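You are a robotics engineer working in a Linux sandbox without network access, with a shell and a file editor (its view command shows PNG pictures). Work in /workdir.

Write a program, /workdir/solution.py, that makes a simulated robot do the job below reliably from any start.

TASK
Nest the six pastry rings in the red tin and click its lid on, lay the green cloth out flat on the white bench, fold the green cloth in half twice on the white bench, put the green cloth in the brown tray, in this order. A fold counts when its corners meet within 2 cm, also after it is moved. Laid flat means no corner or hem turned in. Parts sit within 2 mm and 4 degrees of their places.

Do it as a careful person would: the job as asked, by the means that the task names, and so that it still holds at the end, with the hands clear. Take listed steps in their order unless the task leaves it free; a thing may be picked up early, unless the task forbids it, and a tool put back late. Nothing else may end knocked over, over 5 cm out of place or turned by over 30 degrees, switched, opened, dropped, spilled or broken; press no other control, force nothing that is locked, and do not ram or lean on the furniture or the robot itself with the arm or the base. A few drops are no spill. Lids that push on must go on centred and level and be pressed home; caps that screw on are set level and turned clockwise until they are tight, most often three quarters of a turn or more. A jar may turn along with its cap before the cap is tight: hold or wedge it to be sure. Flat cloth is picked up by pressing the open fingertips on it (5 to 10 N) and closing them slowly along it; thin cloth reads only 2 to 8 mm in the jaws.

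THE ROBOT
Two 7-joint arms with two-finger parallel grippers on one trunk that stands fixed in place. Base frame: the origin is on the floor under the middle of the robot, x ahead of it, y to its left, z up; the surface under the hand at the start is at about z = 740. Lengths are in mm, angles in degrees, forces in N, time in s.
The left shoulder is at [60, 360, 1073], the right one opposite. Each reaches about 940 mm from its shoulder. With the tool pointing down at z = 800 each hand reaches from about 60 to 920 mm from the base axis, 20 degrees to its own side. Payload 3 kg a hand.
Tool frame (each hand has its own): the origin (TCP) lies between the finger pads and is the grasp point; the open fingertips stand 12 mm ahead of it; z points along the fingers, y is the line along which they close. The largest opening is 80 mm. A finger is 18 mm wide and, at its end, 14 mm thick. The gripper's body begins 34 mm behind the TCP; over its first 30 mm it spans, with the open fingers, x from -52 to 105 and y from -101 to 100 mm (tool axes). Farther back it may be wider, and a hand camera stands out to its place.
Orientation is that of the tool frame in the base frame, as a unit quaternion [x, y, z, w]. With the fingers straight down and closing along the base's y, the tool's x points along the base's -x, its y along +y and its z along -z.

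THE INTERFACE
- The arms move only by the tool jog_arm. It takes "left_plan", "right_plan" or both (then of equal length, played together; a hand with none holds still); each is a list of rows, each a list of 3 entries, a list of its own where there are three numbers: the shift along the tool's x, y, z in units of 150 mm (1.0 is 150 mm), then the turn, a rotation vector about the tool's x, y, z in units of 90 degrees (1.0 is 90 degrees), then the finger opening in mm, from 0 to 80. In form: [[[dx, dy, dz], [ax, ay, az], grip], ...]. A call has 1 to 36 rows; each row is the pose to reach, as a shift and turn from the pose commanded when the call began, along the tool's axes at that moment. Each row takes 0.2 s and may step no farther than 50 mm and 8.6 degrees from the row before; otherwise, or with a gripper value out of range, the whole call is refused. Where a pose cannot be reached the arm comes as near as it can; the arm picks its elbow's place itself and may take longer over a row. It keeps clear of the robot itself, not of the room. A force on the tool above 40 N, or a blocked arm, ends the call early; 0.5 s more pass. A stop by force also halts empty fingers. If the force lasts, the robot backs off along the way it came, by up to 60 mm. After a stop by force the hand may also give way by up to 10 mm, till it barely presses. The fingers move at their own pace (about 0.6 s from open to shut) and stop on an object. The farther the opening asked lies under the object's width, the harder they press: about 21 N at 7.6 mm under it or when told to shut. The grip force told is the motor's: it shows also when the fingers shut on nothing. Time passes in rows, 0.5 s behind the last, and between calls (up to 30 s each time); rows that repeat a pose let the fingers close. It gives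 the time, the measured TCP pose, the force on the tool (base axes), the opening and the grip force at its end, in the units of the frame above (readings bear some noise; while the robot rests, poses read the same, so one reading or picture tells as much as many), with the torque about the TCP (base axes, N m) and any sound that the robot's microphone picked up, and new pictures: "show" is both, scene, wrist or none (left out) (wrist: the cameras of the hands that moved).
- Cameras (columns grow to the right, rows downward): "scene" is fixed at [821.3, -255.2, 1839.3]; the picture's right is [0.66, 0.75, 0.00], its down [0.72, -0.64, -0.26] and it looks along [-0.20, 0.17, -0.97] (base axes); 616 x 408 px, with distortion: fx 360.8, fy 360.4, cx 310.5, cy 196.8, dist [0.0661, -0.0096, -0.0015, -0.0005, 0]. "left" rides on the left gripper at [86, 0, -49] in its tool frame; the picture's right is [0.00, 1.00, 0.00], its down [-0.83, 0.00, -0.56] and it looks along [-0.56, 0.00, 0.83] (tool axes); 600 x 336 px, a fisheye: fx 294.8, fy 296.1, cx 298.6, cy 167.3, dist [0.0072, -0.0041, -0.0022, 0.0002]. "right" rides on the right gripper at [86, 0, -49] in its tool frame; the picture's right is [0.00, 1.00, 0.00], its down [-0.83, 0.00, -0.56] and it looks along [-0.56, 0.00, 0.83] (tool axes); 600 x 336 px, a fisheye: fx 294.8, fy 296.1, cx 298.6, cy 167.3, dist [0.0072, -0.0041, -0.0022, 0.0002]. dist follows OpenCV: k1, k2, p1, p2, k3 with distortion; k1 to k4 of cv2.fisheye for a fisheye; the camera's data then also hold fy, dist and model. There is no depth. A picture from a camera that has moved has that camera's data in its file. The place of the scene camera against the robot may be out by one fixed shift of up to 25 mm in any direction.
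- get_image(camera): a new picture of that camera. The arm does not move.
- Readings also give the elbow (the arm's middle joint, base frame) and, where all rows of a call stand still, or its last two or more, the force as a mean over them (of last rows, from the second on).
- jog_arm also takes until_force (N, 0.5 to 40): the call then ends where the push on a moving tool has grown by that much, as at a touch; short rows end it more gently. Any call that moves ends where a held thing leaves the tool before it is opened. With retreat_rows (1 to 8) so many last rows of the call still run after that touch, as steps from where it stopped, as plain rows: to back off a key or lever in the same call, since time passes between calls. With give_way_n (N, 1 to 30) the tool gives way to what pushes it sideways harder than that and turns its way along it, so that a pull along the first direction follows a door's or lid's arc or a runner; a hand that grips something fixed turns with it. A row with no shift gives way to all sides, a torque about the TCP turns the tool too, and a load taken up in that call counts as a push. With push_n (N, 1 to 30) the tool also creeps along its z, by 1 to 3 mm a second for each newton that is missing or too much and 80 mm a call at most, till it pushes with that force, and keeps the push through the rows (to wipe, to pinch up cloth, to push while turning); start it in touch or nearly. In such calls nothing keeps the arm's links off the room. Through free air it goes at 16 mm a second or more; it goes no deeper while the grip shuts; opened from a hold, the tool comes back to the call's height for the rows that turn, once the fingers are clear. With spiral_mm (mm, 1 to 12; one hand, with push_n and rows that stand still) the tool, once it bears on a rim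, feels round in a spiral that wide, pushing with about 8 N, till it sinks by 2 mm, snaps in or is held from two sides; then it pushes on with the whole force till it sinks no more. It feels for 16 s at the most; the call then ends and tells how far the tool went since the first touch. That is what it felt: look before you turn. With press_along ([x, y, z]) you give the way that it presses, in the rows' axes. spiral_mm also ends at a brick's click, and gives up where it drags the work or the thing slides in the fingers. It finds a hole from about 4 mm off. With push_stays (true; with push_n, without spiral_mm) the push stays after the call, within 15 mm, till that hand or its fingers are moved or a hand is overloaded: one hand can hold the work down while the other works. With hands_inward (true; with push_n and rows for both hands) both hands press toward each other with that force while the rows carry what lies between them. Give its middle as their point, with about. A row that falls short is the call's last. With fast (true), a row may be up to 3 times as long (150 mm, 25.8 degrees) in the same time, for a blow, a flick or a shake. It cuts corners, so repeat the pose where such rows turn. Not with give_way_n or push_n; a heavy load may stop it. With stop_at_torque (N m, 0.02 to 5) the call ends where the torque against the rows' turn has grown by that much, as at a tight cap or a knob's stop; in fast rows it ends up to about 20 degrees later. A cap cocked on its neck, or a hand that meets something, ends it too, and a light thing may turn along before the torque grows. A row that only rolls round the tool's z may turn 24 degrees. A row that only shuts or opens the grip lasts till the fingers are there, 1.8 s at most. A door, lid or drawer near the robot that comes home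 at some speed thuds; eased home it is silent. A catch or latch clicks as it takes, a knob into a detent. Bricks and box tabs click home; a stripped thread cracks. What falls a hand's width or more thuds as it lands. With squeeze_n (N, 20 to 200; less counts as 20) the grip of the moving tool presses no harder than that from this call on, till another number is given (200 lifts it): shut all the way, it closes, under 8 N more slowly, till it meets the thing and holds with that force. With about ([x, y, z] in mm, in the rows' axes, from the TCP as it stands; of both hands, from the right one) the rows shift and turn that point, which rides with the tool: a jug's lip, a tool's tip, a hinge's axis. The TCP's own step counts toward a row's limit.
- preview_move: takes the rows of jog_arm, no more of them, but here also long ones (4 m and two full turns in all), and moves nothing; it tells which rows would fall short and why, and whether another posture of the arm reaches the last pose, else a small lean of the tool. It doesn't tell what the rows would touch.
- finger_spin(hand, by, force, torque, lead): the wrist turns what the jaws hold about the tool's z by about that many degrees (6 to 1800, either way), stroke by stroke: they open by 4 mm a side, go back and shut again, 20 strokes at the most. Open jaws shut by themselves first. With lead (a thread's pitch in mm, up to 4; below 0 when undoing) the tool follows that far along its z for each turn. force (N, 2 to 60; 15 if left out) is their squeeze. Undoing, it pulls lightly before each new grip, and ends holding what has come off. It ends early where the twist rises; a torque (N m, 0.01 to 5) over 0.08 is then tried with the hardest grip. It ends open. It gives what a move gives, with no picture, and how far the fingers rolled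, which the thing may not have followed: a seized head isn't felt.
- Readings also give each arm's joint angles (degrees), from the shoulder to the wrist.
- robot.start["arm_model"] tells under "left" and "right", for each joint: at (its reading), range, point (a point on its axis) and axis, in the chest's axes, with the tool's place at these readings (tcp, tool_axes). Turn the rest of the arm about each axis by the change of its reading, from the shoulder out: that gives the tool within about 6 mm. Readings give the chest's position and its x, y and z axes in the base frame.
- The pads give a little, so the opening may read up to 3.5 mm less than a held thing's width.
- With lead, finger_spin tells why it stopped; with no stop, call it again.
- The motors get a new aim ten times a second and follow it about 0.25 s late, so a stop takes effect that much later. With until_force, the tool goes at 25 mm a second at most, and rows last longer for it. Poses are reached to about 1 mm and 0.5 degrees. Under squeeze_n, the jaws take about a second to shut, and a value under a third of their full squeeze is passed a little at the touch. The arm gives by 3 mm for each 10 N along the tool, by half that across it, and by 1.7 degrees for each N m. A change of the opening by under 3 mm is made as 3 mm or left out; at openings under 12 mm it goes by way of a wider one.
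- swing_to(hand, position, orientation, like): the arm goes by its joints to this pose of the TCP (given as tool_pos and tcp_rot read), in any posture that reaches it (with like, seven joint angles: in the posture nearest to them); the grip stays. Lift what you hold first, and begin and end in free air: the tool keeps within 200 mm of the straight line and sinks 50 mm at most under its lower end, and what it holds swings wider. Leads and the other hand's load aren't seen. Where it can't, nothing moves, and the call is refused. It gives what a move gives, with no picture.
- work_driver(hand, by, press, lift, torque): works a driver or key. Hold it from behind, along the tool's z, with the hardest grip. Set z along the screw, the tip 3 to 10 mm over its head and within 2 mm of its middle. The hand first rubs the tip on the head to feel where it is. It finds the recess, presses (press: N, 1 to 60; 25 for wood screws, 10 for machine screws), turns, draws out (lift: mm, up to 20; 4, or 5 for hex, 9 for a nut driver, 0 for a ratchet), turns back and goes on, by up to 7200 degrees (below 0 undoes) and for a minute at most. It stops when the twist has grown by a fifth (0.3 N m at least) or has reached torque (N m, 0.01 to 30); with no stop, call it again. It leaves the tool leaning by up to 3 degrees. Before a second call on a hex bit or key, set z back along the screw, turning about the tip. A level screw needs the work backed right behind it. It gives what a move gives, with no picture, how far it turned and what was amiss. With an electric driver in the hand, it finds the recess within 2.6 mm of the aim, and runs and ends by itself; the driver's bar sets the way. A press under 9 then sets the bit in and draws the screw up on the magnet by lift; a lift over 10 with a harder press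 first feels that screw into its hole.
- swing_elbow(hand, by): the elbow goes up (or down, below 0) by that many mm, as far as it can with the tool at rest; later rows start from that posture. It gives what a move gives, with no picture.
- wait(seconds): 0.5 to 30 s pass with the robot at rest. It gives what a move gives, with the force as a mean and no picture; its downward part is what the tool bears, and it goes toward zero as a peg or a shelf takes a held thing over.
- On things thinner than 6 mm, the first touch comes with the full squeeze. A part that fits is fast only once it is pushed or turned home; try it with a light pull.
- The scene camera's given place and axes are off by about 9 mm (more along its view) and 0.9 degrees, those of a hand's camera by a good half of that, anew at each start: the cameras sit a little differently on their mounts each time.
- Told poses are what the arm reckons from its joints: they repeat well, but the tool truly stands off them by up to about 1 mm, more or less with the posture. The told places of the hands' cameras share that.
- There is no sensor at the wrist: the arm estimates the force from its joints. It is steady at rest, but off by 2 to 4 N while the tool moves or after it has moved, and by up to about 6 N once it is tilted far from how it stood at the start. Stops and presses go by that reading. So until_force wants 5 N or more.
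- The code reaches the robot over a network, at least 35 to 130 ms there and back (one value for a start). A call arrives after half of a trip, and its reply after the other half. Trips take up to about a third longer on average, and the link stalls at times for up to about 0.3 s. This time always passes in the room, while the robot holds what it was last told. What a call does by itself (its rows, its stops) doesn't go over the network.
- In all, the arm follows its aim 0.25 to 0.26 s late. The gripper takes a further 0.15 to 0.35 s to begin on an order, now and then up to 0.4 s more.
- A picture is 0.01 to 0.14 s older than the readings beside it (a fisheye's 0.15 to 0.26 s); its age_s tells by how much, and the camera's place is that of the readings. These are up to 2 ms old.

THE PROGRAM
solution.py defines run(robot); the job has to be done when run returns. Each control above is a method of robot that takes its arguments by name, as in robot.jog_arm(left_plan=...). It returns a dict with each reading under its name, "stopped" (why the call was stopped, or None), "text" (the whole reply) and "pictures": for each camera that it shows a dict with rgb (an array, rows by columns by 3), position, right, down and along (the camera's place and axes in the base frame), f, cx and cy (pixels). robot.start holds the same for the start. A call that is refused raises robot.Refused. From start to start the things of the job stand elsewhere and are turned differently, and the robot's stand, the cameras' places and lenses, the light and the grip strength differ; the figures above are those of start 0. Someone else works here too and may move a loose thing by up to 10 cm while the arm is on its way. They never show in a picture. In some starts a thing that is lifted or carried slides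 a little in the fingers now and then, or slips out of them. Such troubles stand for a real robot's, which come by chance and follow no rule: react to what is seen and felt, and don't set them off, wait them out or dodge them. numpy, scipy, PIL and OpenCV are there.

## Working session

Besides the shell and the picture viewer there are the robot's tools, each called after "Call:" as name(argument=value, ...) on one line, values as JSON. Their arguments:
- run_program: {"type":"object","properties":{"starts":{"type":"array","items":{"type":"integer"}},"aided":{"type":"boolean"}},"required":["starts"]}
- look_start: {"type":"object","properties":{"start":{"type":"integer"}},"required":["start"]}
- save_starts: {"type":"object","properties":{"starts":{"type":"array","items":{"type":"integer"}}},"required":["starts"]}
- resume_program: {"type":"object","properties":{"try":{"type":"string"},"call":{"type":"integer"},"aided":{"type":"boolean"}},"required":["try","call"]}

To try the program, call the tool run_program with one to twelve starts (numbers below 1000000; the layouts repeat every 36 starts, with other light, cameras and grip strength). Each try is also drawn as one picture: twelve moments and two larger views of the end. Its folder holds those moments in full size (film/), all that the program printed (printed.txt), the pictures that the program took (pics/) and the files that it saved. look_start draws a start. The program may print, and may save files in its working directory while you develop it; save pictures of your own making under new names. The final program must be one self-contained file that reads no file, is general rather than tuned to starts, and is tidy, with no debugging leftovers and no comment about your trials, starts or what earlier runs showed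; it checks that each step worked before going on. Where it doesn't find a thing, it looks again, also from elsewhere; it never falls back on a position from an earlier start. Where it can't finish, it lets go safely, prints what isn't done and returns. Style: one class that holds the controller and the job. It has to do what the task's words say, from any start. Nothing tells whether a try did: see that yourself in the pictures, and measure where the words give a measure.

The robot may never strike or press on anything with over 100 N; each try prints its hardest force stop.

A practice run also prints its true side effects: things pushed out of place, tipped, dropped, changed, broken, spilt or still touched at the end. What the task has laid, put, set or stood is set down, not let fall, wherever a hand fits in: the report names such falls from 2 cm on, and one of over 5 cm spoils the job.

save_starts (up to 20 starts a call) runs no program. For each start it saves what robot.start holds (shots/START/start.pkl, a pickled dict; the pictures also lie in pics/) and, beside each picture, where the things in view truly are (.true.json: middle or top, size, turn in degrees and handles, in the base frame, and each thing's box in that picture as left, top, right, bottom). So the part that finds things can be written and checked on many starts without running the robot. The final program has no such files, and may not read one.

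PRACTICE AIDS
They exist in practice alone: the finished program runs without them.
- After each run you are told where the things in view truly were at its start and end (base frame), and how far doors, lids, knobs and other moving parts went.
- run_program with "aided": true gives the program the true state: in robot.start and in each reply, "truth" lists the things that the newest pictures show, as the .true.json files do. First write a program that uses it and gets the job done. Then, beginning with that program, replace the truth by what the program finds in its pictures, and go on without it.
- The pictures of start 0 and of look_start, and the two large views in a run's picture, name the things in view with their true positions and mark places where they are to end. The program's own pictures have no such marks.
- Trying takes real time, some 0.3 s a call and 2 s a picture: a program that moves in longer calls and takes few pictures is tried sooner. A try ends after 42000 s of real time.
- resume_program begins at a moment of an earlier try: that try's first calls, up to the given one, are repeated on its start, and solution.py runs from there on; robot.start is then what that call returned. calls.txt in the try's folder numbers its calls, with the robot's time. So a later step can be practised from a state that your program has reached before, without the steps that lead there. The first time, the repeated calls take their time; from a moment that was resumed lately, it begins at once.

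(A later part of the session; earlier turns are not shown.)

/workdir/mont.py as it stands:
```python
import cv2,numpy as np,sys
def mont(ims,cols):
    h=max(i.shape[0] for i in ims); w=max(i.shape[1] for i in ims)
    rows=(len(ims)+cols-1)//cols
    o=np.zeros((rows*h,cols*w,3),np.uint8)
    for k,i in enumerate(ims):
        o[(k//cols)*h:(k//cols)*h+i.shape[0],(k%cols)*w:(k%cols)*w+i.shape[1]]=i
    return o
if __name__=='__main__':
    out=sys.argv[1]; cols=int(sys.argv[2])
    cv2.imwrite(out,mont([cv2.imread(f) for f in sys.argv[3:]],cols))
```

```bash
cd /workdir && cat src/60_cloth.py src/70_fold.py
```

```text
    # ------------------------------------------------------------ seeing the cloth

    def cloth_outline(self, shots):
        """The cloth's outline in some pictures, and the points at which their view cuts it off."""
        mask, seen = colour_map(shots, "cloth")
        mask[:, int(to_cells([0, self.left_edge - 15])[0]):] = 0
        points = border(mask)
        if points is None:
            return None, []
        clear = cv2.erode(seen.astype(np.uint8), disc(9)).astype(np.float32)
        return points, points[sample(clear, to_cells(points)) < 0.5]

    def see_cloth(self, height=450.0):
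        """The whole outline of the cloth as it lies, with the hands off it."""
        spots = [self.cloth] + [self.work + [dx, dy] for dy in (0, -350, 300) for dx in (-100, 150)]
        for xy in spots:
            shots = []
            for _ in range(4):
                hand = RIGHT if xy[1] < 130 else LEFT
                self.park(OTHER[hand])
                self.grip[hand] = 80.0
                shots.append(self.look_from(hand, self.view_pose(hand, xy, height)))
                points, cut = self.cloth_outline(shots)
                if points is None:
                    break
                self.cloth = points.mean(axis=0)
                if not len(cut) or len(shots) == 4:
                    return points
                xy = (self.cloth + nearest(cut, cut.mean(axis=0))) / 2
        raise Failed("the cloth is not found")

    def is_free(self, xy):
        """Whether fingers can press here: on the bench, clear of the tin and of the tray's rim."""
        return (xy[0] > self.near_edge + 10 and abs(depth_in(self.tray.corners, xy)) > 28
                and np.linalg.norm(xy - self.places["tin"][:2]) > 90)

    # ------------------------------------------------------------ handling the cloth

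    def lean(self, hand, pose):
        """This pose, leaning no more than the arm's reach calls for."""
        pivot = across(direction(self.bearing(hand, pose)))
        poses = [turned(pose, pivot, -angle) for angle in (0, 8, 16, 24, 32, 40, -10, -20)]
        return max((pose for pose in poses if pose is poses[0] or underside(pose) > BENCH_Z + 14),
                   key=lambda pose: min(self.slack(hand, pose), 18))

    def pinch_pose(self, hand, xy, yaw):
        """A pose within reach that has both fingertips on the bench, either side of a line along the yaw."""
        middle = self.bearing(hand, xy) - SIDE[hand] * 45
        yaw = middle + wrap(yaw - middle)
        return max((pose_at(xy, PRESS_Z, yaw, tilt) for tilt in (0, 8, -8, 16, -15, 24)),
                   key=lambda pose: min(self.slack(hand, pose), self.slack(hand, raised(pose, 840)), 10))

    def corner_pose(self, hand, corner):
        return self.pinch_pose(hand, corner.tip + CORNER_DEPTH * corner.inward, heading(corner.inward))

    def pair_poses(self, pair):
        poses = {}
        for hand, toe in ((LEFT, pair.left_toe), (RIGHT, pair.right_toe)):
            xy = np.array(pair[:2]) + SIDE[hand] * pair.span / 2 * direction(pair.line)
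            pose = pose_at(xy, pair.z, pair.line - 90 - SIDE[hand] * toe)
            poses[hand] = turned(pose, direction(pair.line), pair.pitch)
        return poses

    def as_held(self, like):
        """A pair like this one, but placed where the hands are."""
        left, right = self.pose(LEFT)[:3], self.pose(RIGHT)[:3]
        return Pair(*(left + right) / 2, heading(left - right), np.linalg.norm((left - right)[:2]), *like[5:])

    def rub(self, openings, ways=None):
        """Presses the fingertips on the cloth and takes them slowly along it to these openings.

        Given a level direction for each, the hands follow it by half of what their fingers close,
        so that the rest of the cloth stays where it is.
        """
        def plan(hand):
            now = min(self.gap(hand), 80)
            gaps = [self.grip[hand]] * 3 + [*np.linspace(now, openings[hand], count)] + [openings[hand]] * 2
            way = np.r_[ways[hand] if ways else (0, 0), 0] @ tool_axes(self.pose(hand)) / 300
            return [[(way * (max(now, 4) - max(before, 4))).tolist(), [0, 0, 0], float(gap)]
                    for before, gap in zip([now] * 4 + gaps[3:], gaps)]

        for _ in range(4):
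            count = 2 + int(max(abs(self.gap(hand) - openings[hand]) for hand in openings) / (4 if ways else 9))
            self.jog({hand: plan(hand) for hand in openings}, push_n=7.5)
            if not self.state["stopped"]:
                break
            self.grip.update({hand: min(self.gap(hand), 80) for hand in openings})
        self.grip.update(openings)

    def touch_down(self, poses):
        """From above these poses, sets the open fingertips on the cloth."""
        def descend(height, **options):
            return self.move({hand: [raised(pose, PRESS_Z + height)] for hand, pose in poses.items()}, **options)

        if not descend(34, speed=150, dwell=2):
            raise Failed("the hands did not get to the cloth")
        if descend(12, until_force=8):
            descend(-4, speed=10, until_force=5)

    def pinch(self, poses, ways=None):
        self.touch_down(poses)
        self.rub({hand: 0.0 for hand in poses}, ways)
        if not all(LEAST_GAP < self.gap(hand) < 25 for hand in poses):
            self.move({hand: [shifted(self.pose(hand), 6 * UP)] for hand in poses}, speed=40)
            self.fingers(poses, 20, 40, 40)
            self.lift_hands(poses)
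            raise Failed("a pinch missed the cloth")

    def pinch_with(self, hand, pose, clear=830.0):
        self.grip[hand] = ONE_LAYER.opening
        self.travel(hand, raised(pose, clear), z=clear)
        self.pinch({hand: pose})

    def hover(self, poses, points, openings):
        """Takes both hands above these poses, checks that the cloth still has this outline, and gives their pictures."""
        apart = 70 * unit((poses[LEFT] - poses[RIGHT])[:2])
        for hand in sorted(HANDS, key=lambda hand: SIDE[hand] * self.pose(hand)[1]):
            self.grip[hand] = openings[hand]
            self.travel(hand, self.lean(hand, raised(shifted(poses[hand], SIDE[hand] * apart), 880)))
        self.move({hand: [raised(pose, 840)] for hand, pose in poses.items()}, dwell=2)
        shots = {hand: self.shoot(hand) for hand in HANDS}
        if any(has_moved(shot, points) for shot in shots.values()):
            raise Failed("the cloth has been moved")
        return shots

    def lift_hands(self, hands, by=70.0):
        self.move({hand: [self.lean(hand, shifted(self.pose(hand), by * UP))] for hand in hands}, speed=120)

    def check_hold(self, hands, arrived=True):
        if min(self.gap(hand) for hand in hands) < LEAST_GAP:
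            raise Failed("the cloth slipped")
        if not arrived:
            raise Failed("the hands were held up")

    def move_pair(self, *pairs, **options):
        """Takes both hands through some pairs of poses; tells whether they got there."""
        stations = [self.as_held(pairs[0])]
        for pair in pairs:
            count = 1 + int(abs(pair.line - stations[-1].line) / 12)
            stations += [Pair(*row) for row in np.linspace(stations[-1], pair, count + 1)[1:]]
        poses = [self.pair_poses(station) for station in stations[1:]]
        return self.move({hand: [self.lean(hand, pose[hand]) for pose in poses] for hand in HANDS}, **options)

    def carry_cloth(self, *pairs, stops=False, **options):
        self.check_hold(HANDS, self.move_pair(*pairs, **options) or stops)

    def stretch(self, pair, slack=25.0):
        """Goes to a pair's place and pulls the cloth taut, up to its span; gives the span then."""
        self.carry_cloth(pair._replace(span=min(self.as_held(pair).span, pair.span) - slack), dwell=2)
        self.carry_cloth(pair, speed=60, until_force=6, stops=True)
        return self.as_held(pair).span

    def lay(self, end, way, hang, run_up=95.0, floor=BENCH_Z):
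        """Lays down what hangs this far from both hands, which go forward (1) or back (-1) to the end."""
        def before(distance, height, pitch=0.0):
            x, y = np.array(end[:2]) - way * distance * direction(end.line - 90)
            return end._replace(x=x, y=y, z=floor + height, pitch=pitch)

        self.carry_cloth(before(hang + run_up, hang + 45), speed=180, dwell=4)
        self.carry_cloth(before(hang + run_up, hang + run_up / 4), before(hang - 55, hang - 42),
                         before(30, 45, end.pitch), before(0, TIP + 10, end.pitch), speed=120, dwell=1)
        self.cloth = np.array(before(hang / 2, 0)[:2])

    def smooth_corners(self):
        """Lets go of two corners with the fingertips on them, and strokes them outward."""
        poses = {hand: shifted(self.pinch_pose(hand, self.pose(hand)[:2], self.pose(hand)[3]), UP) for hand in HANDS}
        self.move({hand: [shifted(pose, 6 * UP), pose] for hand, pose in poses.items()}, speed=20)
        self.fingers(HANDS, 16, 32, 48, 48)
        self.move({hand: [shifted(pose, -14 * direction(pose[3]))] for hand, pose in poses.items()}, speed=30)
        self.lift_hands(HANDS)

    def put_down(self):
        """Lowers whatever cloth the hands hold onto the work place, and frees them."""
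        hands = [hand for hand in HANDS if self.grip[hand] < 5 and self.gap(hand) > LEAST_GAP]
        empty = [hand for hand in HANDS if hand not in hands]
        if empty:
            self.fingers(empty, 40)
        if len(hands) == 1:
            self.park(empty[0])
        if hands:
            poses = {hand: self.pose(hand) for hand in hands}
            shift = self.work - np.mean([pose[:2] for pose in poses.values()], axis=0)
            top = max(900, *(pose[2] for pose in poses.values()))
            self.move({hand: [self.lean(hand, pose_at(pose[:2] + by, z, pose[3]))
                              for by, z in ((0, top), (shift, top), (shift, 790))] for hand, pose in poses.items()})
            self.fingers(hands, 40, 40)
            self.cloth = self.work
        low = [hand for hand in HANDS if self.pose(hand)[2] < SAFE_Z]
        if low:
            self.lift_hands(low, 90)

    # ------------------------------------------------------------ spreading the cloth

    def trail(self, hand, length):
        """Hangs the cloth from a hand and lays its lower end out on the bench; gives where that should be."""
        side, middle = SIDE[hand], np.array([min(self.work[0], 580), np.clip(self.work[1], -35, 35)])

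        def at(offset, height):
            return self.lean(hand, pose_at(middle + [0, side * offset], BENCH_Z + height, -side * 80))

        here = self.pose(hand)
        self.check_hold([hand], self.go(hand, self.lean(hand, raised(here, max(here[2], 860))),
                                        at(-150, length + 20), dwell=4))
        self.check_hold([hand], self.go(hand, at(20, length - 130), at(0.93 * length - 150, 0.31 * length)))
        return middle - [0, side * 70]

    def take_tail(self, hand):
        """The other hand trails the cloth; this one pinches its free end, which is a corner."""
        length, away = DIAGONAL, np.array([0.0, SIDE[hand]])
        for _ in range(3):
            self.park(hand)
            expected = self.trail(OTHER[hand], length)
            self.grip[hand] = 80.0
            points = self.cloth_outline([self.look_from(hand, self.view_pose(hand, expected, 330))])[0]
            short = 300 if points is None else expected @ away - (points @ away).max()
            if short < 150:
                break
            length -= 0.7 * short
        else:
            raise Failed("the end of the cloth is not found")
        tip = points[np.argmax(points @ away)]
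        ends = [corner for corner in find_corners(points) if (tip - corner.tip) @ away < 25
                and corner.inward @ away < -0.3] or [SimpleNamespace(tip=tip, inward=-away, flaw=0)]
        self.pinch_with(hand, self.corner_pose(hand, min(ends, key=lambda corner: corner.flaw - corner.tip @ away / 2)))

    def take_anywhere(self, points, attempt):
        """Pinches the cloth at what looks most like a corner, later elsewhere; gives the hand."""
        middle = points.mean(axis=0)
        corners = sorted(find_corners(points), key=lambda corner: 4 * corner.flaw - np.linalg.norm(corner.tip - middle))
        spots = [(corner.tip + CORNER_DEPTH * corner.inward, heading(corner.inward)) for corner in corners[:3]]
        spots += [(xy, 0.0) for xy in (middle, *(points[::40] + middle) / 2) if depth_in(points, xy) > 20]
        options = []
        for xy, yaw in spots:
            hand = RIGHT if xy[1] < 40 else LEFT
            pose = max((self.pinch_pose(hand, xy, yaw + turn) for turn in (0, 180)),
                       key=lambda pose: min(self.slack(hand, pose), 40))
            if self.is_free(xy) and self.slack(hand, pose) > 5:
                options.append((hand, pose))
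        if not options:
            raise Failed("the cloth is out of reach")
        hand, pose = options[attempt % len(options)]
        self.park(OTHER[hand])
        self.pinch_with(hand, pose, clear=860)
        return hand

    def lay_by_diagonal(self, hand):
        """From any hold, finds two opposite corners and lays the cloth down folded between them."""
        end = Pair(self.work[0] - 150, self.work[1], 0.0, 90.0, DIAGONAL)
        for turn in range(4):
            hand = OTHER[hand]
            self.take_tail(hand)
            if turn:
                span = self.stretch(end._replace(x=self.work[0] + 100, z=BENCH_Z + 350))
                if span > DIAGONAL - 55:
                    self.lay(end._replace(span=span - 10), -1, 295)
                    return self.smooth_corners()
            pose = self.pose(OTHER[hand])
            beside = self.pose(hand)[:2] - [0, SIDE[hand] * 300]
            self.go(OTHER[hand], self.lean(OTHER[hand], pose_at(beside, self.pose(hand)[2] + 90, pose[3])))
            self.fingers([OTHER[hand]], 20, 40, 40)
            self.lift_hands([OTHER[hand]])
        raise Failed("the cloth is tangled")

    def choose_edge(self, points):
        """The long edge with the cleanest corners that no other layer lies across, or None."""
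        edges = [edge for edge in long_edges(points) if edge.clean.flaw < 14 and all(
            self.is_free(pose[:2]) and self.slack(hand, pose) > 3
            for hand, pose in ((hand, self.corner_pose(hand, edge.corners[hand])) for hand in HANDS))]
        open_edges = [edge for edge in edges if edge.overhang < 30 or edge.seam is None]
        if open_edges and area(points) > 0.6 * LENGTH * BREADTH:
            return min(open_edges, key=lambda edge: edge.flaw)
        edges = sorted((edge for edge in edges if edge.seam is not None), key=lambda edge: edge.flaw)[:2]
        if not edges or area(points) < 0.4 * LENGTH * BREADTH:
            return None
        spot = np.mean([edge.seam + 30 * edge.along for edge in edges], axis=0)
        hand = RIGHT if spot[1] < 60 else LEFT
        self.park(OTHER[hand])
        shots = [self.look_from(hand, self.view_pose(hand, spot, 170, yaw)) for yaw in (0, -SIDE[hand] * 165)]
        for edge in edges:
            edge.contrast = sum(seam_contrast(shot, edge.seam, edge.along) for shot in shots)
        edge = max(edges, key=lambda edge: edge.contrast)
        return edge if len(edges) > 1 or edge.contrast > 0.08 or edge.overhang < 70 else None

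    def lay_by_edge(self, edge, points):
        """Hangs the cloth from the corners of a long edge and lays it out, the same side up."""
        poses = {hand: self.corner_pose(hand, edge.corners[hand]) for hand in HANDS}
        self.hover(poses, points, dict.fromkeys(HANDS, ONE_LAYER.opening))
        self.pinch(poses)
        self.lift_hands(HANDS, 90)
        hang = BREADTH - 42
        toe = 90 + 45 * edge.way
        end = Pair(self.work[0] + edge.way * (BREADTH / 2 - INSET), self.work[1], 0.0, 90.0, LENGTH, toe, toe)
        span = self.stretch(end._replace(x=self.work[0] - edge.way * 100, z=BENCH_Z + hang + 60))
        self.lay(end._replace(span=span - 6), edge.way, hang)
        self.smooth_corners()

    def spread(self):
        """Works on the cloth until it lies flat; gives its outline."""
        in_a_row = misses = 0
        for _ in range(20):
            points = self.see_cloth()
            if lies_flat(points) and abs(fit_rectangle(points).axis) > 65:
                return points
            try:
                edge = self.choose_edge(points) if in_a_row < 5 else None
                in_a_row = 0 if edge is None else in_a_row + 1
                if edge is None:
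                    self.lay_by_diagonal(self.take_anywhere(points, misses))
                else:
                    self.lay_by_edge(edge, points)
            except Failed:
                misses += 1
                self.put_down()
        raise Failed("the cloth does not come to lie flat")

    # ------------------------------------------------------------ folding and stowing the cloth

    def take_end(self, points, line, grips):
        """Pinches the corners at the rear end of the cloth; gives how far forward and to the left of each its hand is."""
        tips, line = rear_corners(points, line)
        yaws = {hand: heading(inward(line, hand, grips[hand].toe)) for hand in HANDS}
        shots = self.hover({hand: self.pinch_pose(hand, tips[hand] + 40 * inward(line, hand), yaws[hand])
                            for hand in HANDS}, points, {hand: grips[hand].opening for hand in HANDS})
        corners = {hand: corner_near(shots[hand], tips[hand], inward(line, hand), 25) for hand in HANDS}
        self.pinch({hand: self.pinch_pose(hand, pinch_place(corners[hand], line, hand, grips[hand]), yaws[hand])
                    for hand in HANDS}, {hand: inward(line, hand, 90 - grips[hand].toe) for hand in HANDS})
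        axes = np.array([direction(line - 90), direction(line)])
        holds = {hand: axes @ (self.pose(hand)[:2] - corners[hand].tip) for hand in HANDS}
        grasp = self.as_held(Pair(0, 0, 0, line, 0, grips[LEFT].toe, grips[RIGHT].toe))
        self.carry_cloth(ahead(grasp, 15, PRESS_Z + 60), speed=100)
        return holds

    def fold(self, points, line, hem, length, grips, shifts, guide):
        """Hangs the cloth from one end, lays the other end down at a place and brings the held one onto it.

        The held corners stay the same side up throughout, so that they come to lie flat.  Each is
        shifted, forward and to the left, against the corner under it.  The guide's corner counts most.
        """
        holds = self.take_end(points, line, grips)
        span, inset = self.as_held(hem).span, np.mean([holds[hand][0] for hand in HANDS])
        hem, hang, half = hem._replace(span=span), length - inset, length / 2
        self.carry_cloth(ahead(hem, -60, BENCH_Z + hang + 45), speed=170, dwell=5)
        self.carry_cloth(ahead(hem, -60, BENCH_Z + hang + 22), ahead(hem, 105, BENCH_Z + hang - 45),
                         ahead(hem, half + 25, BENCH_Z + hang - half + 35), speed=120, dwell=3)
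        axes = np.array([direction(hem.line - 90), direction(hem.line)])
        tips = {hand: hem[:2] + (SIDE[hand] * span / 2 - holds[hand][1]) * axes[1] for hand in HANDS}

        def seen(hand, reach):
            return corner_near(self.shoot(hand), tips[hand], inward(hem.line, hand), reach, BENCH_Z + 3).tip

        def before_end(distance, height, turned_in=0.0):
            places = {hand: tips[hand] + (holds[hand] + shifts[hand]) @ axes for hand in HANDS}
            apart = places[OTHER[guide]] - places[guide]
            places[OTHER[guide]] = places[guide] + unit(apart) * min(np.linalg.norm(apart), span + 1)
            left, right = (grips[hand].toe + turned_in * (90 - grips[hand].toe) for hand in HANDS)
            end = pair_between(places[LEFT], places[RIGHT], hem.line)._replace(left_toe=left, right_toe=right)
            return ahead(end, distance, PRESS_Z + LAYER + height)

        error, run = seen(guide, 60) - tips[guide], half - inset - 5
        tips = {hand: tips[hand] + error for hand in HANDS}
        self.carry_cloth(before_end(run, run + self.peel, 1.0), before_end(run / 2, run / 2 + self.peel / 2, 0.5),
                         before_end(22, 28), speed=100, dwell=3)
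        tips = {hand: seen(hand, 30) for hand in HANDS}
        self.carry_cloth(before_end(0, 6), speed=50, dwell=1)
        self.cloth = np.array(ahead(hem, half / 2, 0)[:2])
        self.rub({hand: grips[hand].opening for hand in HANDS},
                 {hand: inward(hem.line, hand, 90 - grips[hand].toe) for hand in HANDS})
        self.lift_hands(HANDS)

    def fold_first(self, points):
        """Folds the flat cloth by its left end, and lays it aslant so that both hands can take it again.

        At the corner that is taken next, the lower layer is left a margin for the fingers to stand on.
        """
        hem = Pair(max(self.near_edge + 142, 560), min(self.left_edge - 330, 230), 0.0, 45.0, 0.0)
        self.fold(points, 0.0, hem, LENGTH, {LEFT: ONE_LAYER, RIGHT: ONE_LAYER},
                  {LEFT: [0, MARGIN], RIGHT: [MARGIN, MARGIN]}, RIGHT)

    def fold_second(self, points):
        """Folds the halved cloth by its nearer end, and lays it with its crease away from the robot."""
        hem = Pair(max(self.near_edge + 18, 400), 0.0, 0.0, 90.0, 0.0)
        self.fold(points, 135.0, hem, BREADTH, {LEFT: TWO_LAYERS, RIGHT: CREASE_END},
                  {LEFT: [-2, 2], RIGHT: [0, 0]}, LEFT)

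    def stow(self, points):
        """Takes the folded cloth by its far crease and draws it over the rim into the tray, which stands beyond."""
        tips, line = rear_corners(points, 270.0)
        tips, line = {hand: tips[OTHER[hand]] for hand in HANDS}, line - 180
        opening, inside = 36.0, 25.0

        def at_crease():
            crease = pair_between(tips[LEFT], tips[RIGHT], line)
            return crease._replace(span=crease.span - 70, pitch=self.scoop_pitch)

        shots = self.hover(self.pair_poses(ahead(at_crease(), opening / 2 - inside, 0)._replace(pitch=0)), points,
                           dict.fromkeys(HANDS, opening))
        tips = {hand: corner_near(shots[hand], tips[hand], inward(line + 180, OTHER[hand]), 25, BENCH_Z + 8).tip
                for hand in HANDS}
        self.pinch(self.pair_poses(ahead(at_crease(), opening / 2 - inside - 2, 0)),
                   dict.fromkeys(HANDS, -direction(line - 90)))
        grasp = ahead(at_crease(), -inside, 0)._replace(pitch=0)
        self.carry_cloth(ahead(grasp, 8, TRAY_RIM_Z + 35), speed=60)
        end = ahead(Pair(*self.tray.middle, 0.0, self.tray.axis, grasp.span), BREADTH / 4 - inside + 4, 0)
        self.carry_cloth(ahead(end, -120, TRAY_RIM_Z + 35), ahead(end, -50, TRAY_RIM_Z + 20),
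                         ahead(end, 0, TRAY_RIM_Z + 8), speed=70, dwell=2)
        self.fingers(HANDS, 14, 26, 26)
        self.move({hand: [shifted(self.pose(hand), np.r_[12 * direction(end.line - 90), 8])] for hand in HANDS}, speed=40)
        self.lift_hands(HANDS)
        self.cloth = self.tray.middle
```

```bash
cd /workdir && cat src/30_control.py src/50_room.py; cat dev/dev.py dev/cd.py dev/c4.py; cat mv.py
```

```text
class Job:
    """The robot's controller and the job."""

    def __init__(self, robot):
        self.robot = robot
        self.state = robot.start
        chest = np.array(self.state["chest position"])
        self.shoulder = {h: chest + self.state["arm_model"][h]["point"][0] for h in HANDS}
        self.grip = {hand: 80.0 for hand in HANDS}
        self.mount = {hand: np.zeros(7) for hand in HANDS}
        self.tint = {}
        self.places = {}
        self.nested = []
        self.pile = np.zeros((0, 2))
        self.load = {hand: None for hand in HANDS}
        self.hold = np.zeros(3)
        self.off_centre = {hand: 0.0 for hand in HANDS}
        self.tin_bias = 0.0
        self.snapped = False
        self.near_edge = self.left_edge = None
        self.work = self.cloth = self.tray = self.tray_home = None

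    # ------------------------------------------------------------ arms

    def pose(self, hand):
        """The hand's pose, with its yaw unwound as far as the wrist is."""
        position = np.array(self.state[hand + "_tool_pos"], float)
        axes = Rotation.from_quat(self.state[hand + "_tcp_rot"]).as_matrix()
        yaw, tilt, roll = Rotation.from_matrix(axes @ DOWN).as_euler("ZYX", degrees=True)
        wound = self.bearing(hand, position) + SIDE[hand] * self.state[hand + "_joint angles"][6]
        return np.r_[position, wound + wrap(yaw - wound), tilt, roll]

    def gap(self, hand):
        return self.state[hand + "_finger_gap"]

    def bearing(self, hand, xy):
        return heading(xy[:2] - self.shoulder[hand][:2])

    def slack(self, hand, pose):
        """How far a pose lies within the arm's reach and the wrist's range; below 0, outside."""
        axis = tool_axes(pose)[:, 2]
        wrist = pose[:3] - 207 * axis - self.shoulder[hand]
        depth = wrist @ axis
        span = np.hypot(np.linalg.norm(wrist - depth * axis) - 88, depth)
        twist = SIDE[hand] * (pose[3] - self.bearing(hand, pose))
        return min(712 - span, span - 245, 2 * (twist + 192), 2 * (102 - twist))

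    def path_slack(self, hand, poses):
        return min(self.slack(hand, a + (b - a) * t) for a, b in zip(poses, poses[1:])
                   for t in np.linspace(0, 1, 9)[1:])

    def move(self, paths, speed=220.0, dwell=0, **options):
        """Takes hands through lists of poses together; tells whether they got there."""
        poses = {hand: [self.pose(hand)] for hand in paths}
        for goals in zip(*paths.values()):
            steps = [goal - poses[hand][-1] for hand, goal in zip(paths, goals)]
            count = int(np.ceil(max(max(np.linalg.norm(step[:3]) / min(0.2 * speed, 48),
                                        (np.linalg.norm(step[3:5]) + abs(step[5])) / 8, 1e-3)
                                    for step in steps)))
            for hand, step in zip(paths, steps):
                start = poses[hand][-1]
                poses[hand] += [start + step * (i + 1) / count for i in range(count)]
        poses = {hand: rows[1:] + rows[-1:] * dwell for hand, rows in poses.items()}
        for first in range(0, max(len(next(iter(poses.values()))) - 1, 1), 35):
            chunk = {hand: rows[first:first + 36] for hand, rows in poses.items()}
            self.jog({hand: self.rows(hand, rows) for hand, rows in chunk.items()}, **options)
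            if self.state["stopped"] or any(np.linalg.norm(self.pose(hand)[:3] - rows[-1][:3]) > 16
                                            for hand, rows in chunk.items()):
                return False
        return True

    def rows(self, hand, poses):
        here = self.pose(hand)
        axes = tool_axes(here)
        return [[((pose[:3] - here[:3]) @ axes / 150).tolist(),
                 (Rotation.from_matrix(axes.T @ tool_axes(pose)).as_rotvec(degrees=True) / 90).tolist(),
                 self.grip[hand]] for pose in poses]

    def jog(self, plans, **options):
        try:
            self.state = self.robot.jog_arm(**{h + "_plan": rows for h, rows in plans.items()}, **options)
        except self.robot.Refused as refusal:
            raise Failed(f"a move was refused: {refusal}") from refusal
        self.snapped |= any(line.startswith("heard") and ("snap" in line or "click" in line)
                            for line in self.state["text"].splitlines())

    def go(self, hand, *poses, **options):
        return self.move({hand: poses}, **options)

    def settle(self, hand, pose):
        """Goes to a pose close by, as exactly as the arm can."""
        for _ in range(3):
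            self.go(hand, pose, speed=120, dwell=1)
            if np.linalg.norm(self.pose(hand)[:2] - pose[:2]) < 0.4:
                break

    def fingers(self, hands, *openings, **options):
        """Takes the fingers through these openings while the hands stand still."""
        openings = [float(np.clip(opening, 0, 80)) for opening in openings]
        self.jog({hand: [[[0, 0, 0], [0, 0, 0], opening] for opening in openings] for hand in hands},
                 **options)
        self.grip.update({hand: openings[-1] for hand in hands})

    def route(self, hand, start, goal, z):
        """Poses that lead from start to goal at the height z or above, within reach."""
        ends = [raised(start, max(start[2], z)), raised(goal, max(goal[2], z))]
        routes = [ends]
        bearings = [self.bearing(hand, end) for end in ends]
        for radius in (560, 460, 660):
            easy = [np.r_[self.shoulder[hand][:2] + radius * direction(bearing), end[2:]]
                    for bearing, end in zip(bearings, ends)]
            routes.append([ends[0], *easy, ends[1]])
        return max(routes, key=lambda poses: min(self.path_slack(hand, poses), 0)) + [goal]

    def travel(self, hand, goal, z=SAFE_Z, **options):
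        poses = self.route(hand, self.pose(hand), goal, z)
        moving = [b for a, b in zip([self.pose(hand)] + poses, poses) if np.abs(b - a).max() > 1]
        return self.go(hand, *(moving or [goal]), **options)

    def park(self, hand):
        """Takes a hand out of the other's way."""
        rest = pose_at([400, SIDE[hand] * 470], 1060)
        if np.linalg.norm(self.pose(hand) - rest) > 10:
            self.travel(hand, rest)
            self.straighten(hand)

    def straighten(self, hand):
        """Brings the elbow back on top if it has wandered off."""
        joints = self.state[hand + "_joint angles"]
        if abs(joints[2]) > 45 or abs(joints[4]) > 60:
            pose = self.pose(hand)
            bearing = self.bearing(hand, pose)
            like = [-SIDE[hand] * bearing, 0, 0, 135, 0, 45, SIDE[hand] * (pose[3] - bearing)]
            try:
                self.state = self.robot.swing_to(
                    hand=hand, position=pose[:3].tolist(),
                    orientation=self.state[hand + "_tcp_rot"], like=[float(q) for q in like])
            except self.robot.Refused:
                pass

    # ------------------------------------------------------------ cameras

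    def shoot(self, hand):
        picture = self.robot.get_image(camera=hand)["pictures"][hand]
        if hand not in self.tint:
            self.tint[hand] = bench_tint(picture["rgb"])
        return make_shot(picture, hand, self.pose(hand), self.gap(hand), self.tint[hand], self.mount[hand])

    def look_from(self, hand, pose, z=SAFE_Z):
        self.travel(hand, pose, z, dwell=3)
        return self.shoot(hand)

    def view_pose(self, hand, xy, height, yaw=0.0):
        """A pose within reach from which the camera, about this high, has xy in mid view."""
        for tilt in (30, 20, 10, 0, -10):
            pose = pose_at(xy, BENCH_Z, yaw, tilt)
            axes = tool_axes(pose)
            ray = axes @ unit([-0.5, 0.0, 0.866])
            pose[:3] += ray * height / ray[2] - axes @ CAMERA
            if self.slack(hand, pose) > 15:
                return pose
        middle = self.shoulder[hand][:2] + 520 * direction(self.bearing(hand, pose))
        if np.linalg.norm(middle - xy) < 30:
            return pose_at(middle, 1000, 0, 20)
        return self.view_pose(hand, xy + 30 * unit(middle - xy), height, yaw)

    # ------------------------------------------------------------ making room

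    def slide_tin(self, xy):
        """Takes the closed tin by its knob and shifts it, barely off the bench, without turning it."""
        for _ in range(6):
            hand, foot = self.tin_hand(), self.seat("lid")
            if np.linalg.norm(foot[:2] - xy) < 12:
                return
            self.park(OTHER[hand])
            grasps = [pose_at(foot, foot[2] + hold_height("lid"), self.bearing(hand, foot) + SIDE[hand] * twist, tilt)
                      for tilt in TILTS for twist in sorted(range(-180, 91, 15), key=abs)]
            grasp = max(grasps, key=lambda pose: min(8, self.slack(hand, self.close_view(hand, pose)), self.path_slack(
                hand, [shifted(pose, 50 * UP), pose, np.r_[xy, pose[2:]], np.r_[xy, pose[2] + 50, pose[3:]]])))
            self.grip[hand] = KNOB + 16
            fits = detect_round(self.look_from(hand, self.close_view(hand, grasp)), "lid", foot[2])
            if not fits:
                self.places["lid"] = self.places["tin"]
                self.find_again("lid")
            self.places["tin"] = np.r_[(fits[0].foot if fits else self.places["lid"])[:2], BENCH_Z]
            if fits and np.linalg.norm(fits[0].foot - foot) < 12:
                grasp[:2] = fits[0].foot[:2]
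                self.shift_tin(hand, grasp, xy)
        raise Failed("the tin could not be shifted")

    def shift_tin(self, hand, grasp, xy):
        self.go(hand, shifted(grasp, 45 * UP), shifted(grasp, 20 * UP), speed=150)
        try:
            self.grasp(hand, "lid", grasp, self.seat("lid"))
        except Failed:
            return self.release(hand)
        start = shifted(self.pose(hand), 2 * UP)
        goal = np.r_[xy, start[2:]]
        ease = np.r_[unit(goal - start)[:2], 0.0] * min(6, np.linalg.norm(goal - start) / 8)
        if self.go(hand, start, shifted(start, ease), shifted(start, 3 * ease), shifted(goal, -3 * ease),
                   shifted(goal, -ease), goal, speed=100):
            self.go(hand, shifted(goal, -5 * UP), until_force=6)
        self.places["tin"] = np.r_[self.pose(hand)[:2], BENCH_Z]
        return self.release(hand)

    def find_tray(self):
        """Looks for the tray, first where it was last seen."""
        spots = [(x, y) for y in (-420, -200) for x in (560, 420, 700)]
        self.grip[RIGHT] = 80.0
        for xy in ([] if self.tray is None else [self.tray.middle]) + spots:
            for _ in range(2):
                tray = detect_tray(self.look_from(RIGHT, self.view_pose(RIGHT, np.array(xy, float), 440)))
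                if tray is None:
                    break
                if np.linalg.norm(tray.middle - xy) < 70:
                    self.tray = tray
                    return
                xy = tray.middle
        raise Failed("the tray is not found")

    def slide_tray(self, xy, axis):
        """Takes the tray by a long rim and slides it to a place, with its long sides at this heading.

        It turns at the right end of the bench and goes to and from the middle on the far side.
        """
        self.park(LEFT)
        for _ in range(5):
            self.find_tray()
            start, goal = np.r_[self.tray.middle, self.tray.axis], np.r_[xy, axis]
            if np.linalg.norm(goal[:2] - start[:2]) < 10 and abs(goal[2] - start[2]) < 4:
                return
            right, left = sorted((start, goal), key=lambda place: place[1])
            bend = np.r_[left[0], right[1], left[2]] if left[1] - right[1] > 100 else (start + goal) / 2
            places = [start + share * (bend - start) for share in (0, 0.04, 0.15, 0.36, 0.57, 0.78, 0.95)]
            places += [bend + share * (goal - bend) for share in (0.05, 0.22, 0.43, 0.64, 0.85, 0.96, 1)]
            path = [pose_at(place[:2] + (TRAY[1] / 2 - 1) * across(direction(place[2])), TRAY_RIM_Z + 2, place[2])
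                    for place in places]
            self.grip[RIGHT] = 24.0
            self.travel(RIGHT, shifted(path[0], 24 * UP), z=830, dwell=2)
            if self.go(RIGHT, path[0], until_force=6):
                self.fingers([RIGHT], 0, 0)
                if self.gap(RIGHT) > LEAST_GAP and self.go(RIGHT, *path[1:], speed=100):
                    self.tray.middle = xy
                self.fingers([RIGHT], 16, 16)
            self.go(RIGHT, shifted(self.pose(RIGHT), 50 * UP), speed=150)
        raise Failed("the tray could not be slid")

    def make_room(self):
        """Chooses where on the bench to work on the cloth, and takes the tin out of the way."""
        self.park(LEFT)
        self.find_tray()
        self.tray_home = (self.tray.middle, self.tray.axis)
        self.work = np.array([max(self.near_edge + 190, 600), max(self.tray.corners[:, 1].max() + 345, 20)])
        self.cloth = self.work
        aside = np.array([730, self.left_edge - 80])
        if self.places["tin"][1] < aside[1] - 30 or self.places["tin"][0] < aside[0] - 100:
            self.slide_tin(aside)


import pickle, time, traceback
np.set_printoptions(precision=1, suppress=True, linewidth=220)
def log(*a):
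    with open('log.txt','a') as f: print(*a,file=f)
def tname(n): return n.replace(' pastry ring','').replace('red tin lid','lid').replace('red tin','tin').replace('green cloth','cloth')
class Dev(Job):
    n=0
    def __init__(s,robot):
        super().__init__(robot); s.T={}; s.see(robot.start); s.t0=time.time()
    def see(s,r):
        for t in r.get('truth') or []: s.T[tname(t['name'])]=t
    def log(s,*a): log(f"[{s.state['clock']:.0f}s p{s.n}]",*a)
    def jog(s,plans,**o):
        super().jog(plans,**o)
        for l in s.state['text'].split('\n'):
            if not l.startswith(('left_','right_','chest','clock','left joints allow','right joints allow','stops so far')) and 'as much as was asked' not in l: s.log('  !',l[:200])
    def shoot(s,hand):
        real=s.robot.get_image; box={}
        class P:
            def get_image(_,camera):
                box['r']=real(camera=camera); return box['r']
        rob=s.robot; s.robot=P()
        try: shot=super().shoot(hand)
        finally: s.robot=rob
        s.n+=1; s.see(box['r']); shot.n=s.n
        pickle.dump((box['r']['pictures'][hand],box['r'].get('truth'),dict(hand=hand,pose=shot.pose,gap=s.gap(hand),tint=s.tint[hand],mount=s.mount[hand])),open(f'p{s.n:03d}_{hand}.pkl','wb'))
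        return shot
    def scene(s):
        r=s.robot.get_image(camera='scene'); s.n+=1; s.see(r)
        pickle.dump((r['pictures']['scene'],r.get('truth'),{}),open(f'p{s.n:03d}_scene.pkl','wb'))
def traced(name,show=lambda s,a,r:''):
    f=getattr(Job,name)
    def g(s,*a,**k):
        try: r=f(s,*a,**k)
        except Failed as e:
            s.log(name,'FAILED',e); raise
        s.log(name,*[x for x in a if isinstance(x,str)],show(s,a,r)); return r
    setattr(Dev,name,g)
def guarded(s,f):
    try: f()
    except Failed as e: s.log('FAILED',e); print('FAILED',e)
    except Exception: s.log(traceback.format_exc()); print(traceback.format_exc()[-400:])
    s.log('END real',int(time.time()-s.t0))
def own(s):
    c=s.T.get('cloth')
    if not c: return ''
    o=np.array(c['own_corners']); d=np.linalg.norm(o[:,None]-o,axis=2); n=np.sort(d,axis=1)
    return f"own {[[int(round(v)) for v in p] for p in o]} nn {n[:,1].max():.0f} all {d.max():.0f} open {c['lies_open']} top {c['top_z']:.0f}".replace(', ',',')
def mapimg(s,shot,points=None):
    rgb=pickle.load(open(f'p{shot.n:03d}_{shot.hand}.pkl','rb'))[0]['rgb']
    im=map_of(shot,np.ascontiguousarray(rgb[...,::-1]))
    if points is not None:
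        for c in find_corners(points): cv2.circle(im,tuple(int(v) for v in to_cells(c.tip)),4,(0,255,255),1)
    for p in (s.T.get('cloth') or {}).get('own_corners',[]): cv2.drawMarker(im,tuple(int(v) for v in to_cells(p)),(0,0,255),cv2.MARKER_CROSS,5,1)
    cv2.imwrite(f'm{shot.n:03d}.jpg',im[:400,130:650][::-1,::-1])
_shoot=Dev.shoot
def shoot(s,hand):
    s.last=_shoot(s,hand); return s.last
Dev.shoot=shoot
def rs(r): return f"mid {r.middle} ax {r.axis:.0f} L {r.lengths} B {r.breadths} rough {r.rough:.0f} blunt {r.blunt:.0f}"
def see_show(s,a,r):
    r=r[0]
    mapimg(s,s.last,r)
    if r is None: return 'none'
    return f"area {area(r)/1e3:.0f} "+' '.join(f"({c.tip[0]:.0f},{c.tip[1]:.0f} a{c.angle:.0f} b{c.blunt:.0f})" for c in find_corners(r))+'\n      '+rs(fit_rectangle(r))+'\n      '+own(s)
traced('cloth_outline',see_show)
def G(s): return f"gaps {s.gap(LEFT)} {s.gap(RIGHT)}"
def F(s,h): return np.array(s.state[h+'_contact_force'])
_jog=Dev.jog
def jog(s,plans,**o):
    _jog(s,plans,**o)
    if 'push_n' in o and 'press_along' not in o and list(plans.values())[0][-1][2]==0: s.log('pinch',*[f"{x} {s.pose(x)} Fz {F(s,x)[2]:.0f} gap {s.gap(x)}" for x in plans])
Dev.jog=jog
traced('stretch',lambda s,a,r:f"{r:.0f} {G(s)} F {F(s,LEFT)} {F(s,RIGHT)}")
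traced('trail',lambda s,a,r:f"{a[1]:.0f} gap {s.gap(a[0])}")
traced('lay',lambda s,a,r:f"{G(s)} {s.pose(LEFT)} {s.pose(RIGHT)}")
traced('slide_tin',lambda s,a,r:f"{s.places['tin']}")
traced('find_tray',lambda s,a,r:rs(s.tray)+f" true {s.T.get('brown tray',{}).get('centre')}")
traced('make_room',lambda s,a,r:f"work {s.work} near {s.near_edge:.0f} left {s.left_edge:.0f}")
traced('choose_edge',lambda s,a,r:'none' if r is None else f"{r.corners[LEFT].tip} {r.corners[RIGHT].tip} way {r.way} flaw {r.flaw:.0f} over {r.overhang:.0f}")
for _n in ('put_down','lay_by_diagonal','lay_by_edge','take_anywhere','fold_first','fold_second','stow','slide_tray','spread'): traced(_n)
_seam=seam_contrast
def seam_contrast(shot,start,along):
    r=_seam(shot,start,along); log(f'   seam p{shot.n} {start} {heading(along):.0f} {r:.3f}'); return r
MOUNTS={27:([4.58,-3.06,6.69,.52,-.66,.04,.32],[-2.85,-2.75,8.06,-.21,.23,-.01,.33]),11:([.93,1.96,-12.39,-.07,.4,-.62,.09],[4.05,3.38,.16,-.43,.86,.04,.12])}
def resumed(robot,st=None,mount=None):
    s=Dev(robot); s.scene()
    s.mount={h:np.array(m,float) for h,m in zip(HANDS,mount or MOUNTS[st])}
    for h in HANDS: s.grip[h]=80. if s.gap(h)>12 else 0.
    b=s.T['white bench']['top']; s.near_edge=b[0]-340; s.left_edge=b[1]+610
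    t=s.T.get('tin') or s.T['lid']; s.places={'tin':np.r_[t['centre'][:2],BENCH_Z]}; s.places['lid']=s.places['tin']; s.nested=[*RINGS,'lid']
    c=np.array(s.T['brown tray']['centre'][:2] if 'brown tray' in s.T else s.T['shift tray']['top'][:2]); s.tray_home=(np.array([b[0]-140,b[1]-400.]),0.)
    s.tray=SimpleNamespace(middle=c,axis=0.,corners=c+np.array([[-160,-125],[160,-125],[160,125],[-160,125.]]))
    s.work=np.array([max(s.near_edge+190,600),max(b[1]+70,20)],float); s.cloth=np.array(s.T['cloth']['centre'][:2])
    return s
_carry=Job.move_pair
def move_pair(s,*a,**k):
    r=_carry(s,*a,**k)
    if getattr(s,'verbose',0): s.scene(); s.log('  carry',np.array(a[-1][:5]),G(s),own(s))
    return r
Job.move_pair=move_pair
def J(s): return ' '.join(str([int(q) for q in s.state[h+'_joint angles']]).replace(' ','') for h in HANDS)
_cn=corner_near
def corner_near(shot,xy,way,reach,z=BENCH_Z+2):
    s=Dev.me
    try: r=_cn(shot,xy,way,reach,z)
    except Failed: mapimg(s,shot); log(f'   corner p{shot.n} {shot.hand} NOT FOUND near {xy}'); raise
    c=r; r=c.tip
    o=np.array((s.T.get('cloth') or {}).get('own_corners',[[0,0,0]])); o=o[np.argsort(np.linalg.norm(o[:,:2]-r,axis=1)+(o[:,2]>765)*99)]
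    mapimg(s,shot); log(f'   corner p{shot.n} {shot.hand} {r} moved {r-xy} true-seen {o[0,:2]-r} z{o[0,2]:.0f} a{c.angle:.0f}'); return c
_init=Dev.__init__
def init(s,robot): _init(s,robot); Dev.me=s; s.stroke=8.; s.peel=12.; s.k1=(29.,54.); s.scoop_pitch=11.
Dev.__init__=init
def rel(s,line):
    o=oc(s); f=direction(line-90); l=direction(line); d=np.linalg.norm(o[:,None]-o,axis=2)
    return f"(v,u,z) {[[round((q-o[0])[:2]@f),round((q-o[0])[:2]@l),round(q[2])] for q in o]} nn {np.sort(d,axis=1)[:,1].max():.0f} all {d.max():.0f}".replace(', ',',')
def side_views(s,xy,yaws,hand=LEFT):
    s.grip[hand]=80.
    for yaw in yaws:
        p=pose_at(np.array(xy)-25*direction(yaw),795,yaw); s.look_from(hand,p,z=800)
def oc(s): s.scene(); return np.array(s.T['cloth']['own_corners'])
traced('take_end',lambda s,a,r:f"{r[LEFT]} {r[RIGHT]} {G(s)}")
def exp(s):
    pts=s.see_cloth(); s.verbose=1
    s.fold_first(pts)
    pts=s.see_cloth(); s.log('MARK fold1',rel(s,45))
    s.fold_second(pts)
    pts=s.see_cloth(); s.log('MARK fold2',rel(s,90))
def run(robot):
    s=resumed(robot,27); guarded(s,lambda:exp(s))
import sys,glob,cv2,pickle,numpy as np
from mont import mont
# mv.py RUN cols items : N = picture, mN = map
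d=sorted(glob.glob(f'runs/{sys.argv[1]}*'))[-1]; ims=[]
for n in sys.argv[3:]:
    dd=d
    if ':' in n: dd,n=n.split(':'); dd=sorted(glob.glob(f'runs/*{dd}'))[-1]
    if n[0]=='m': im=cv2.imread(f'{dd}/m{int(n[1:]):03d}.jpg')[30:340,20:520]
    else:
        f=glob.glob(f'{dd}/p{int(n):03d}_*.pkl')[0]; im=np.ascontiguousarray(pickle.load(open(f,'rb'))[0]['rgb'][...,::-1])
        im=cv2.resize(im[10:345,120:560],(407,310)) if 'scene' in f else cv2.resize(im,(500,280),interpolation=cv2.INTER_AREA)
    im=np.ascontiguousarray(im); cv2.putText(im,n,(3,14),0,.5,(0,255,255),1); ims.append(im)
cv2.imwrite('view/a.png',mont(ims,int(sys.argv[2])))
```

```bash
cd /workdir && ls runs/064_start27/ | head -80; ls runs/064_start27/film; grep -v "^ *$" runs/064_start27/log.txt | cut -c1-260 | tail -70
```

```text
calls.txt
film
film.png
log.txt
m002.jpg
m003.jpg
m004.jpg
m008.jpg
m010.jpg
m011.jpg
m013.jpg
m015.jpg
m016.jpg
m020.jpg
m022.jpg
p001_scene.pkl
p002_right.pkl
p003_left.pkl
p004_right.pkl
p005_scene.pkl
p006_scene.pkl
p007_scene.pkl
p008_right.pkl
p009_scene.pkl
p010_left.pkl
p011_right.pkl
p012_scene.pkl
p013_left.pkl
p014_scene.pkl
p015_left.pkl
p016_right.pkl
p017_scene.pkl
p018_scene.pkl
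p019_scene.pkl
p020_left.pkl
p021_scene.pkl
p022_left.pkl
pics
printed.txt
solution.py
00_703s.png
01_704s.png
02_704s.png
03_735s.png
04_740s.png
05_745s.png
06_748s.png
07_763s.png
08_786s.png
09_796s.png
10_799s.png
11_799s.png
[706s p2] cloth_outline area 172 (409,-182 a94 b1) (759,-190 a95 b4) (768,301 a86 b2) (417,306 a94 b1)
      mid [588.5  58.6] ax 89 L [491.  488.1] B [351. 350.] rough 6 blunt 4
      own [[762,-187,743],[411,-181,750],[416,306,746],[769,301,744]] nn 353 all 602 open 0.98 top 750
   corner p3 left [768.9 298.2] moved [ 0.8 -2.7] true-seen [0.1 2.8] z744 a97
   corner p4 right [417.1 303.5] moved [-0.  -2.2] true-seen [-1.1  2.5] z746 a98
[726s p4] pinch left [ 734.   263.3  754.9 -135.8    0.4    0.2] Fz 7 gap 2.4 right [455.8 271.8 753.9 -45.8  -0.2   0.1] Fz 8 gap 2.6
[728s p5]   carry [594.4 252.6 812.   -1.8 278.3] gaps 2.4 2.6 own [[761,-186,742],[409,-179,748],[430,271,798],[745,268,812]] nn 352 all 567 open 0.89 top 812
[728s p5] take_end [ 35.4 -34.4] [31.1 39.1] gaps 2.4 2.6
[735s p6]   carry [ 517.6  272.4 1241.7   45.   276.9] gaps 2.4 2.6 own [[662,395,802],[406,171,780],[411,147,1236],[627,390,1245]] nn 341 all 559 open 0.09 top 1245
[740s p7]   carry [750.9  39.1 986.7  45.  276.9] gaps 2.4 2.6 own [[709,369,744],[453,129,741],[645,-85,980],[862,157,991]] nn 351 all 516 open 0.58 top 991
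   corner p8 right [456.3 129.5] moved [21.9 25. ] true-seen [-3.3 -0.5] z741 a95
[745s p9]   carry [627.4 218.2 783.   45.4 276.9] gaps 2.4 2.6 own [[702,375,747],[465,115,741],[503,104,776],[721,342,786]] nn 55 all 352 open 0.51 top 786
   corner p10 left [699.7 371.7] moved [-4.4 -5.5] true-seen [2.3 3.3] z747 a104
   corner p11 right [467.7 115.2] moved [ 11.3 -14.3] true-seen [-2.7 -0.2] z741 a94
[747s p12]   carry [615.2 223.7 761.   49.  272.6] gaps 2.4 2.6 own [[700,376,744],[465,115,741],[499,106,755],[698,350,764]] nn 38 all 351 open 0.5 top 771
[754s p12] fold_first 
[762s p13] cloth_outline area 89 (459,117 a96 b1) (641,-44 a94 b3) (878,227 a81 b5) (696,381 a94 b4)
      mid [668.6 170.3] ax 49 L [360.5 354.6] B [238.7 243.3] rough 9 blunt 4
      own [[693,379,743],[455,116,741],[476,114,749],[698,368,754]] nn 23 all 355 open 0.51 top 759
[762s p14] MARK fold1 (v,u,z) [[0,0,743],[18,-354,741],[34,-341,749],[11,-4,754]] nn 23 all 355
   corner p15 left [457.4 117. ] moved [-2.  0.] true-seen [-2.4 -1. ] z741 a95
   corner p16 right [638.9 -45. ] moved [-2.5 -0.5] true-seen [-162.9  159. ] z749 a91
[784s p16]   ! the right forearm leant on something, up to 20 N
[784s p16] pinch left [540.3 123.9 755.3   3.8  -0.2  -0.4] Fz 8 gap 4.2 right [668.9   1.6 754.8 137.7   0.1   0.2] Fz 6 gap 2.9
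[785s p16]   ! the left wrist leant on something, up to 26 N
[785s p17]   carry [614.9  73.6 812.  136.4 177.5] gaps 4.2 2.9 own [[679,371,742],[515,137,821],[528,122,815],[690,362,752]] nn 21 all 300 open 0.41 top 829
[785s p17] take_end [ 60.2 -57.5] [54.8  8.5] gaps 4.2 2.9
[791s p17]   ! the left wrist leant on something, up to 20 N
[791s p18]   carry [ 340.     0.  1077.5   90.   176.8] gaps 4.0 2.6 own [[298,81,800],[347,125,1079],[331,115,1085],[308,115,801]] nn 35 all 289 open 0.1 top 1097
[796s p19]   carry [600.    0.  892.5  90.  176.8] gaps 4.0 2.6 own [[430,78,751],[608,126,894],[591,115,900],[439,159,741]] nn 82 all 233 open 0.27 top 912
   corner p20 left [444.3 157.3] moved [44.3 11.4] true-seen [-5.3  1.7] z741 a100
[799s p21]   carry [522.8  12.5 783.   88.9 177.8] gaps 4.0 2.6 own [[431,78,750],[504,135,786],[498,113,790],[438,159,741]] nn 82 all 99 open 0.28 top 803
   corner p22 left NOT FOUND near [444.3 157.3]
[799s p22] fold_second FAILED a corner of the cloth is not where it should be
[799s p22] FAILED a corner of the cloth is not where it should be
[799s p22] END real 337
```

```bash
cd /workdir
python3 mv.py 064 3 m13 17 18 19 20 22
```

```text
(no output)
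```

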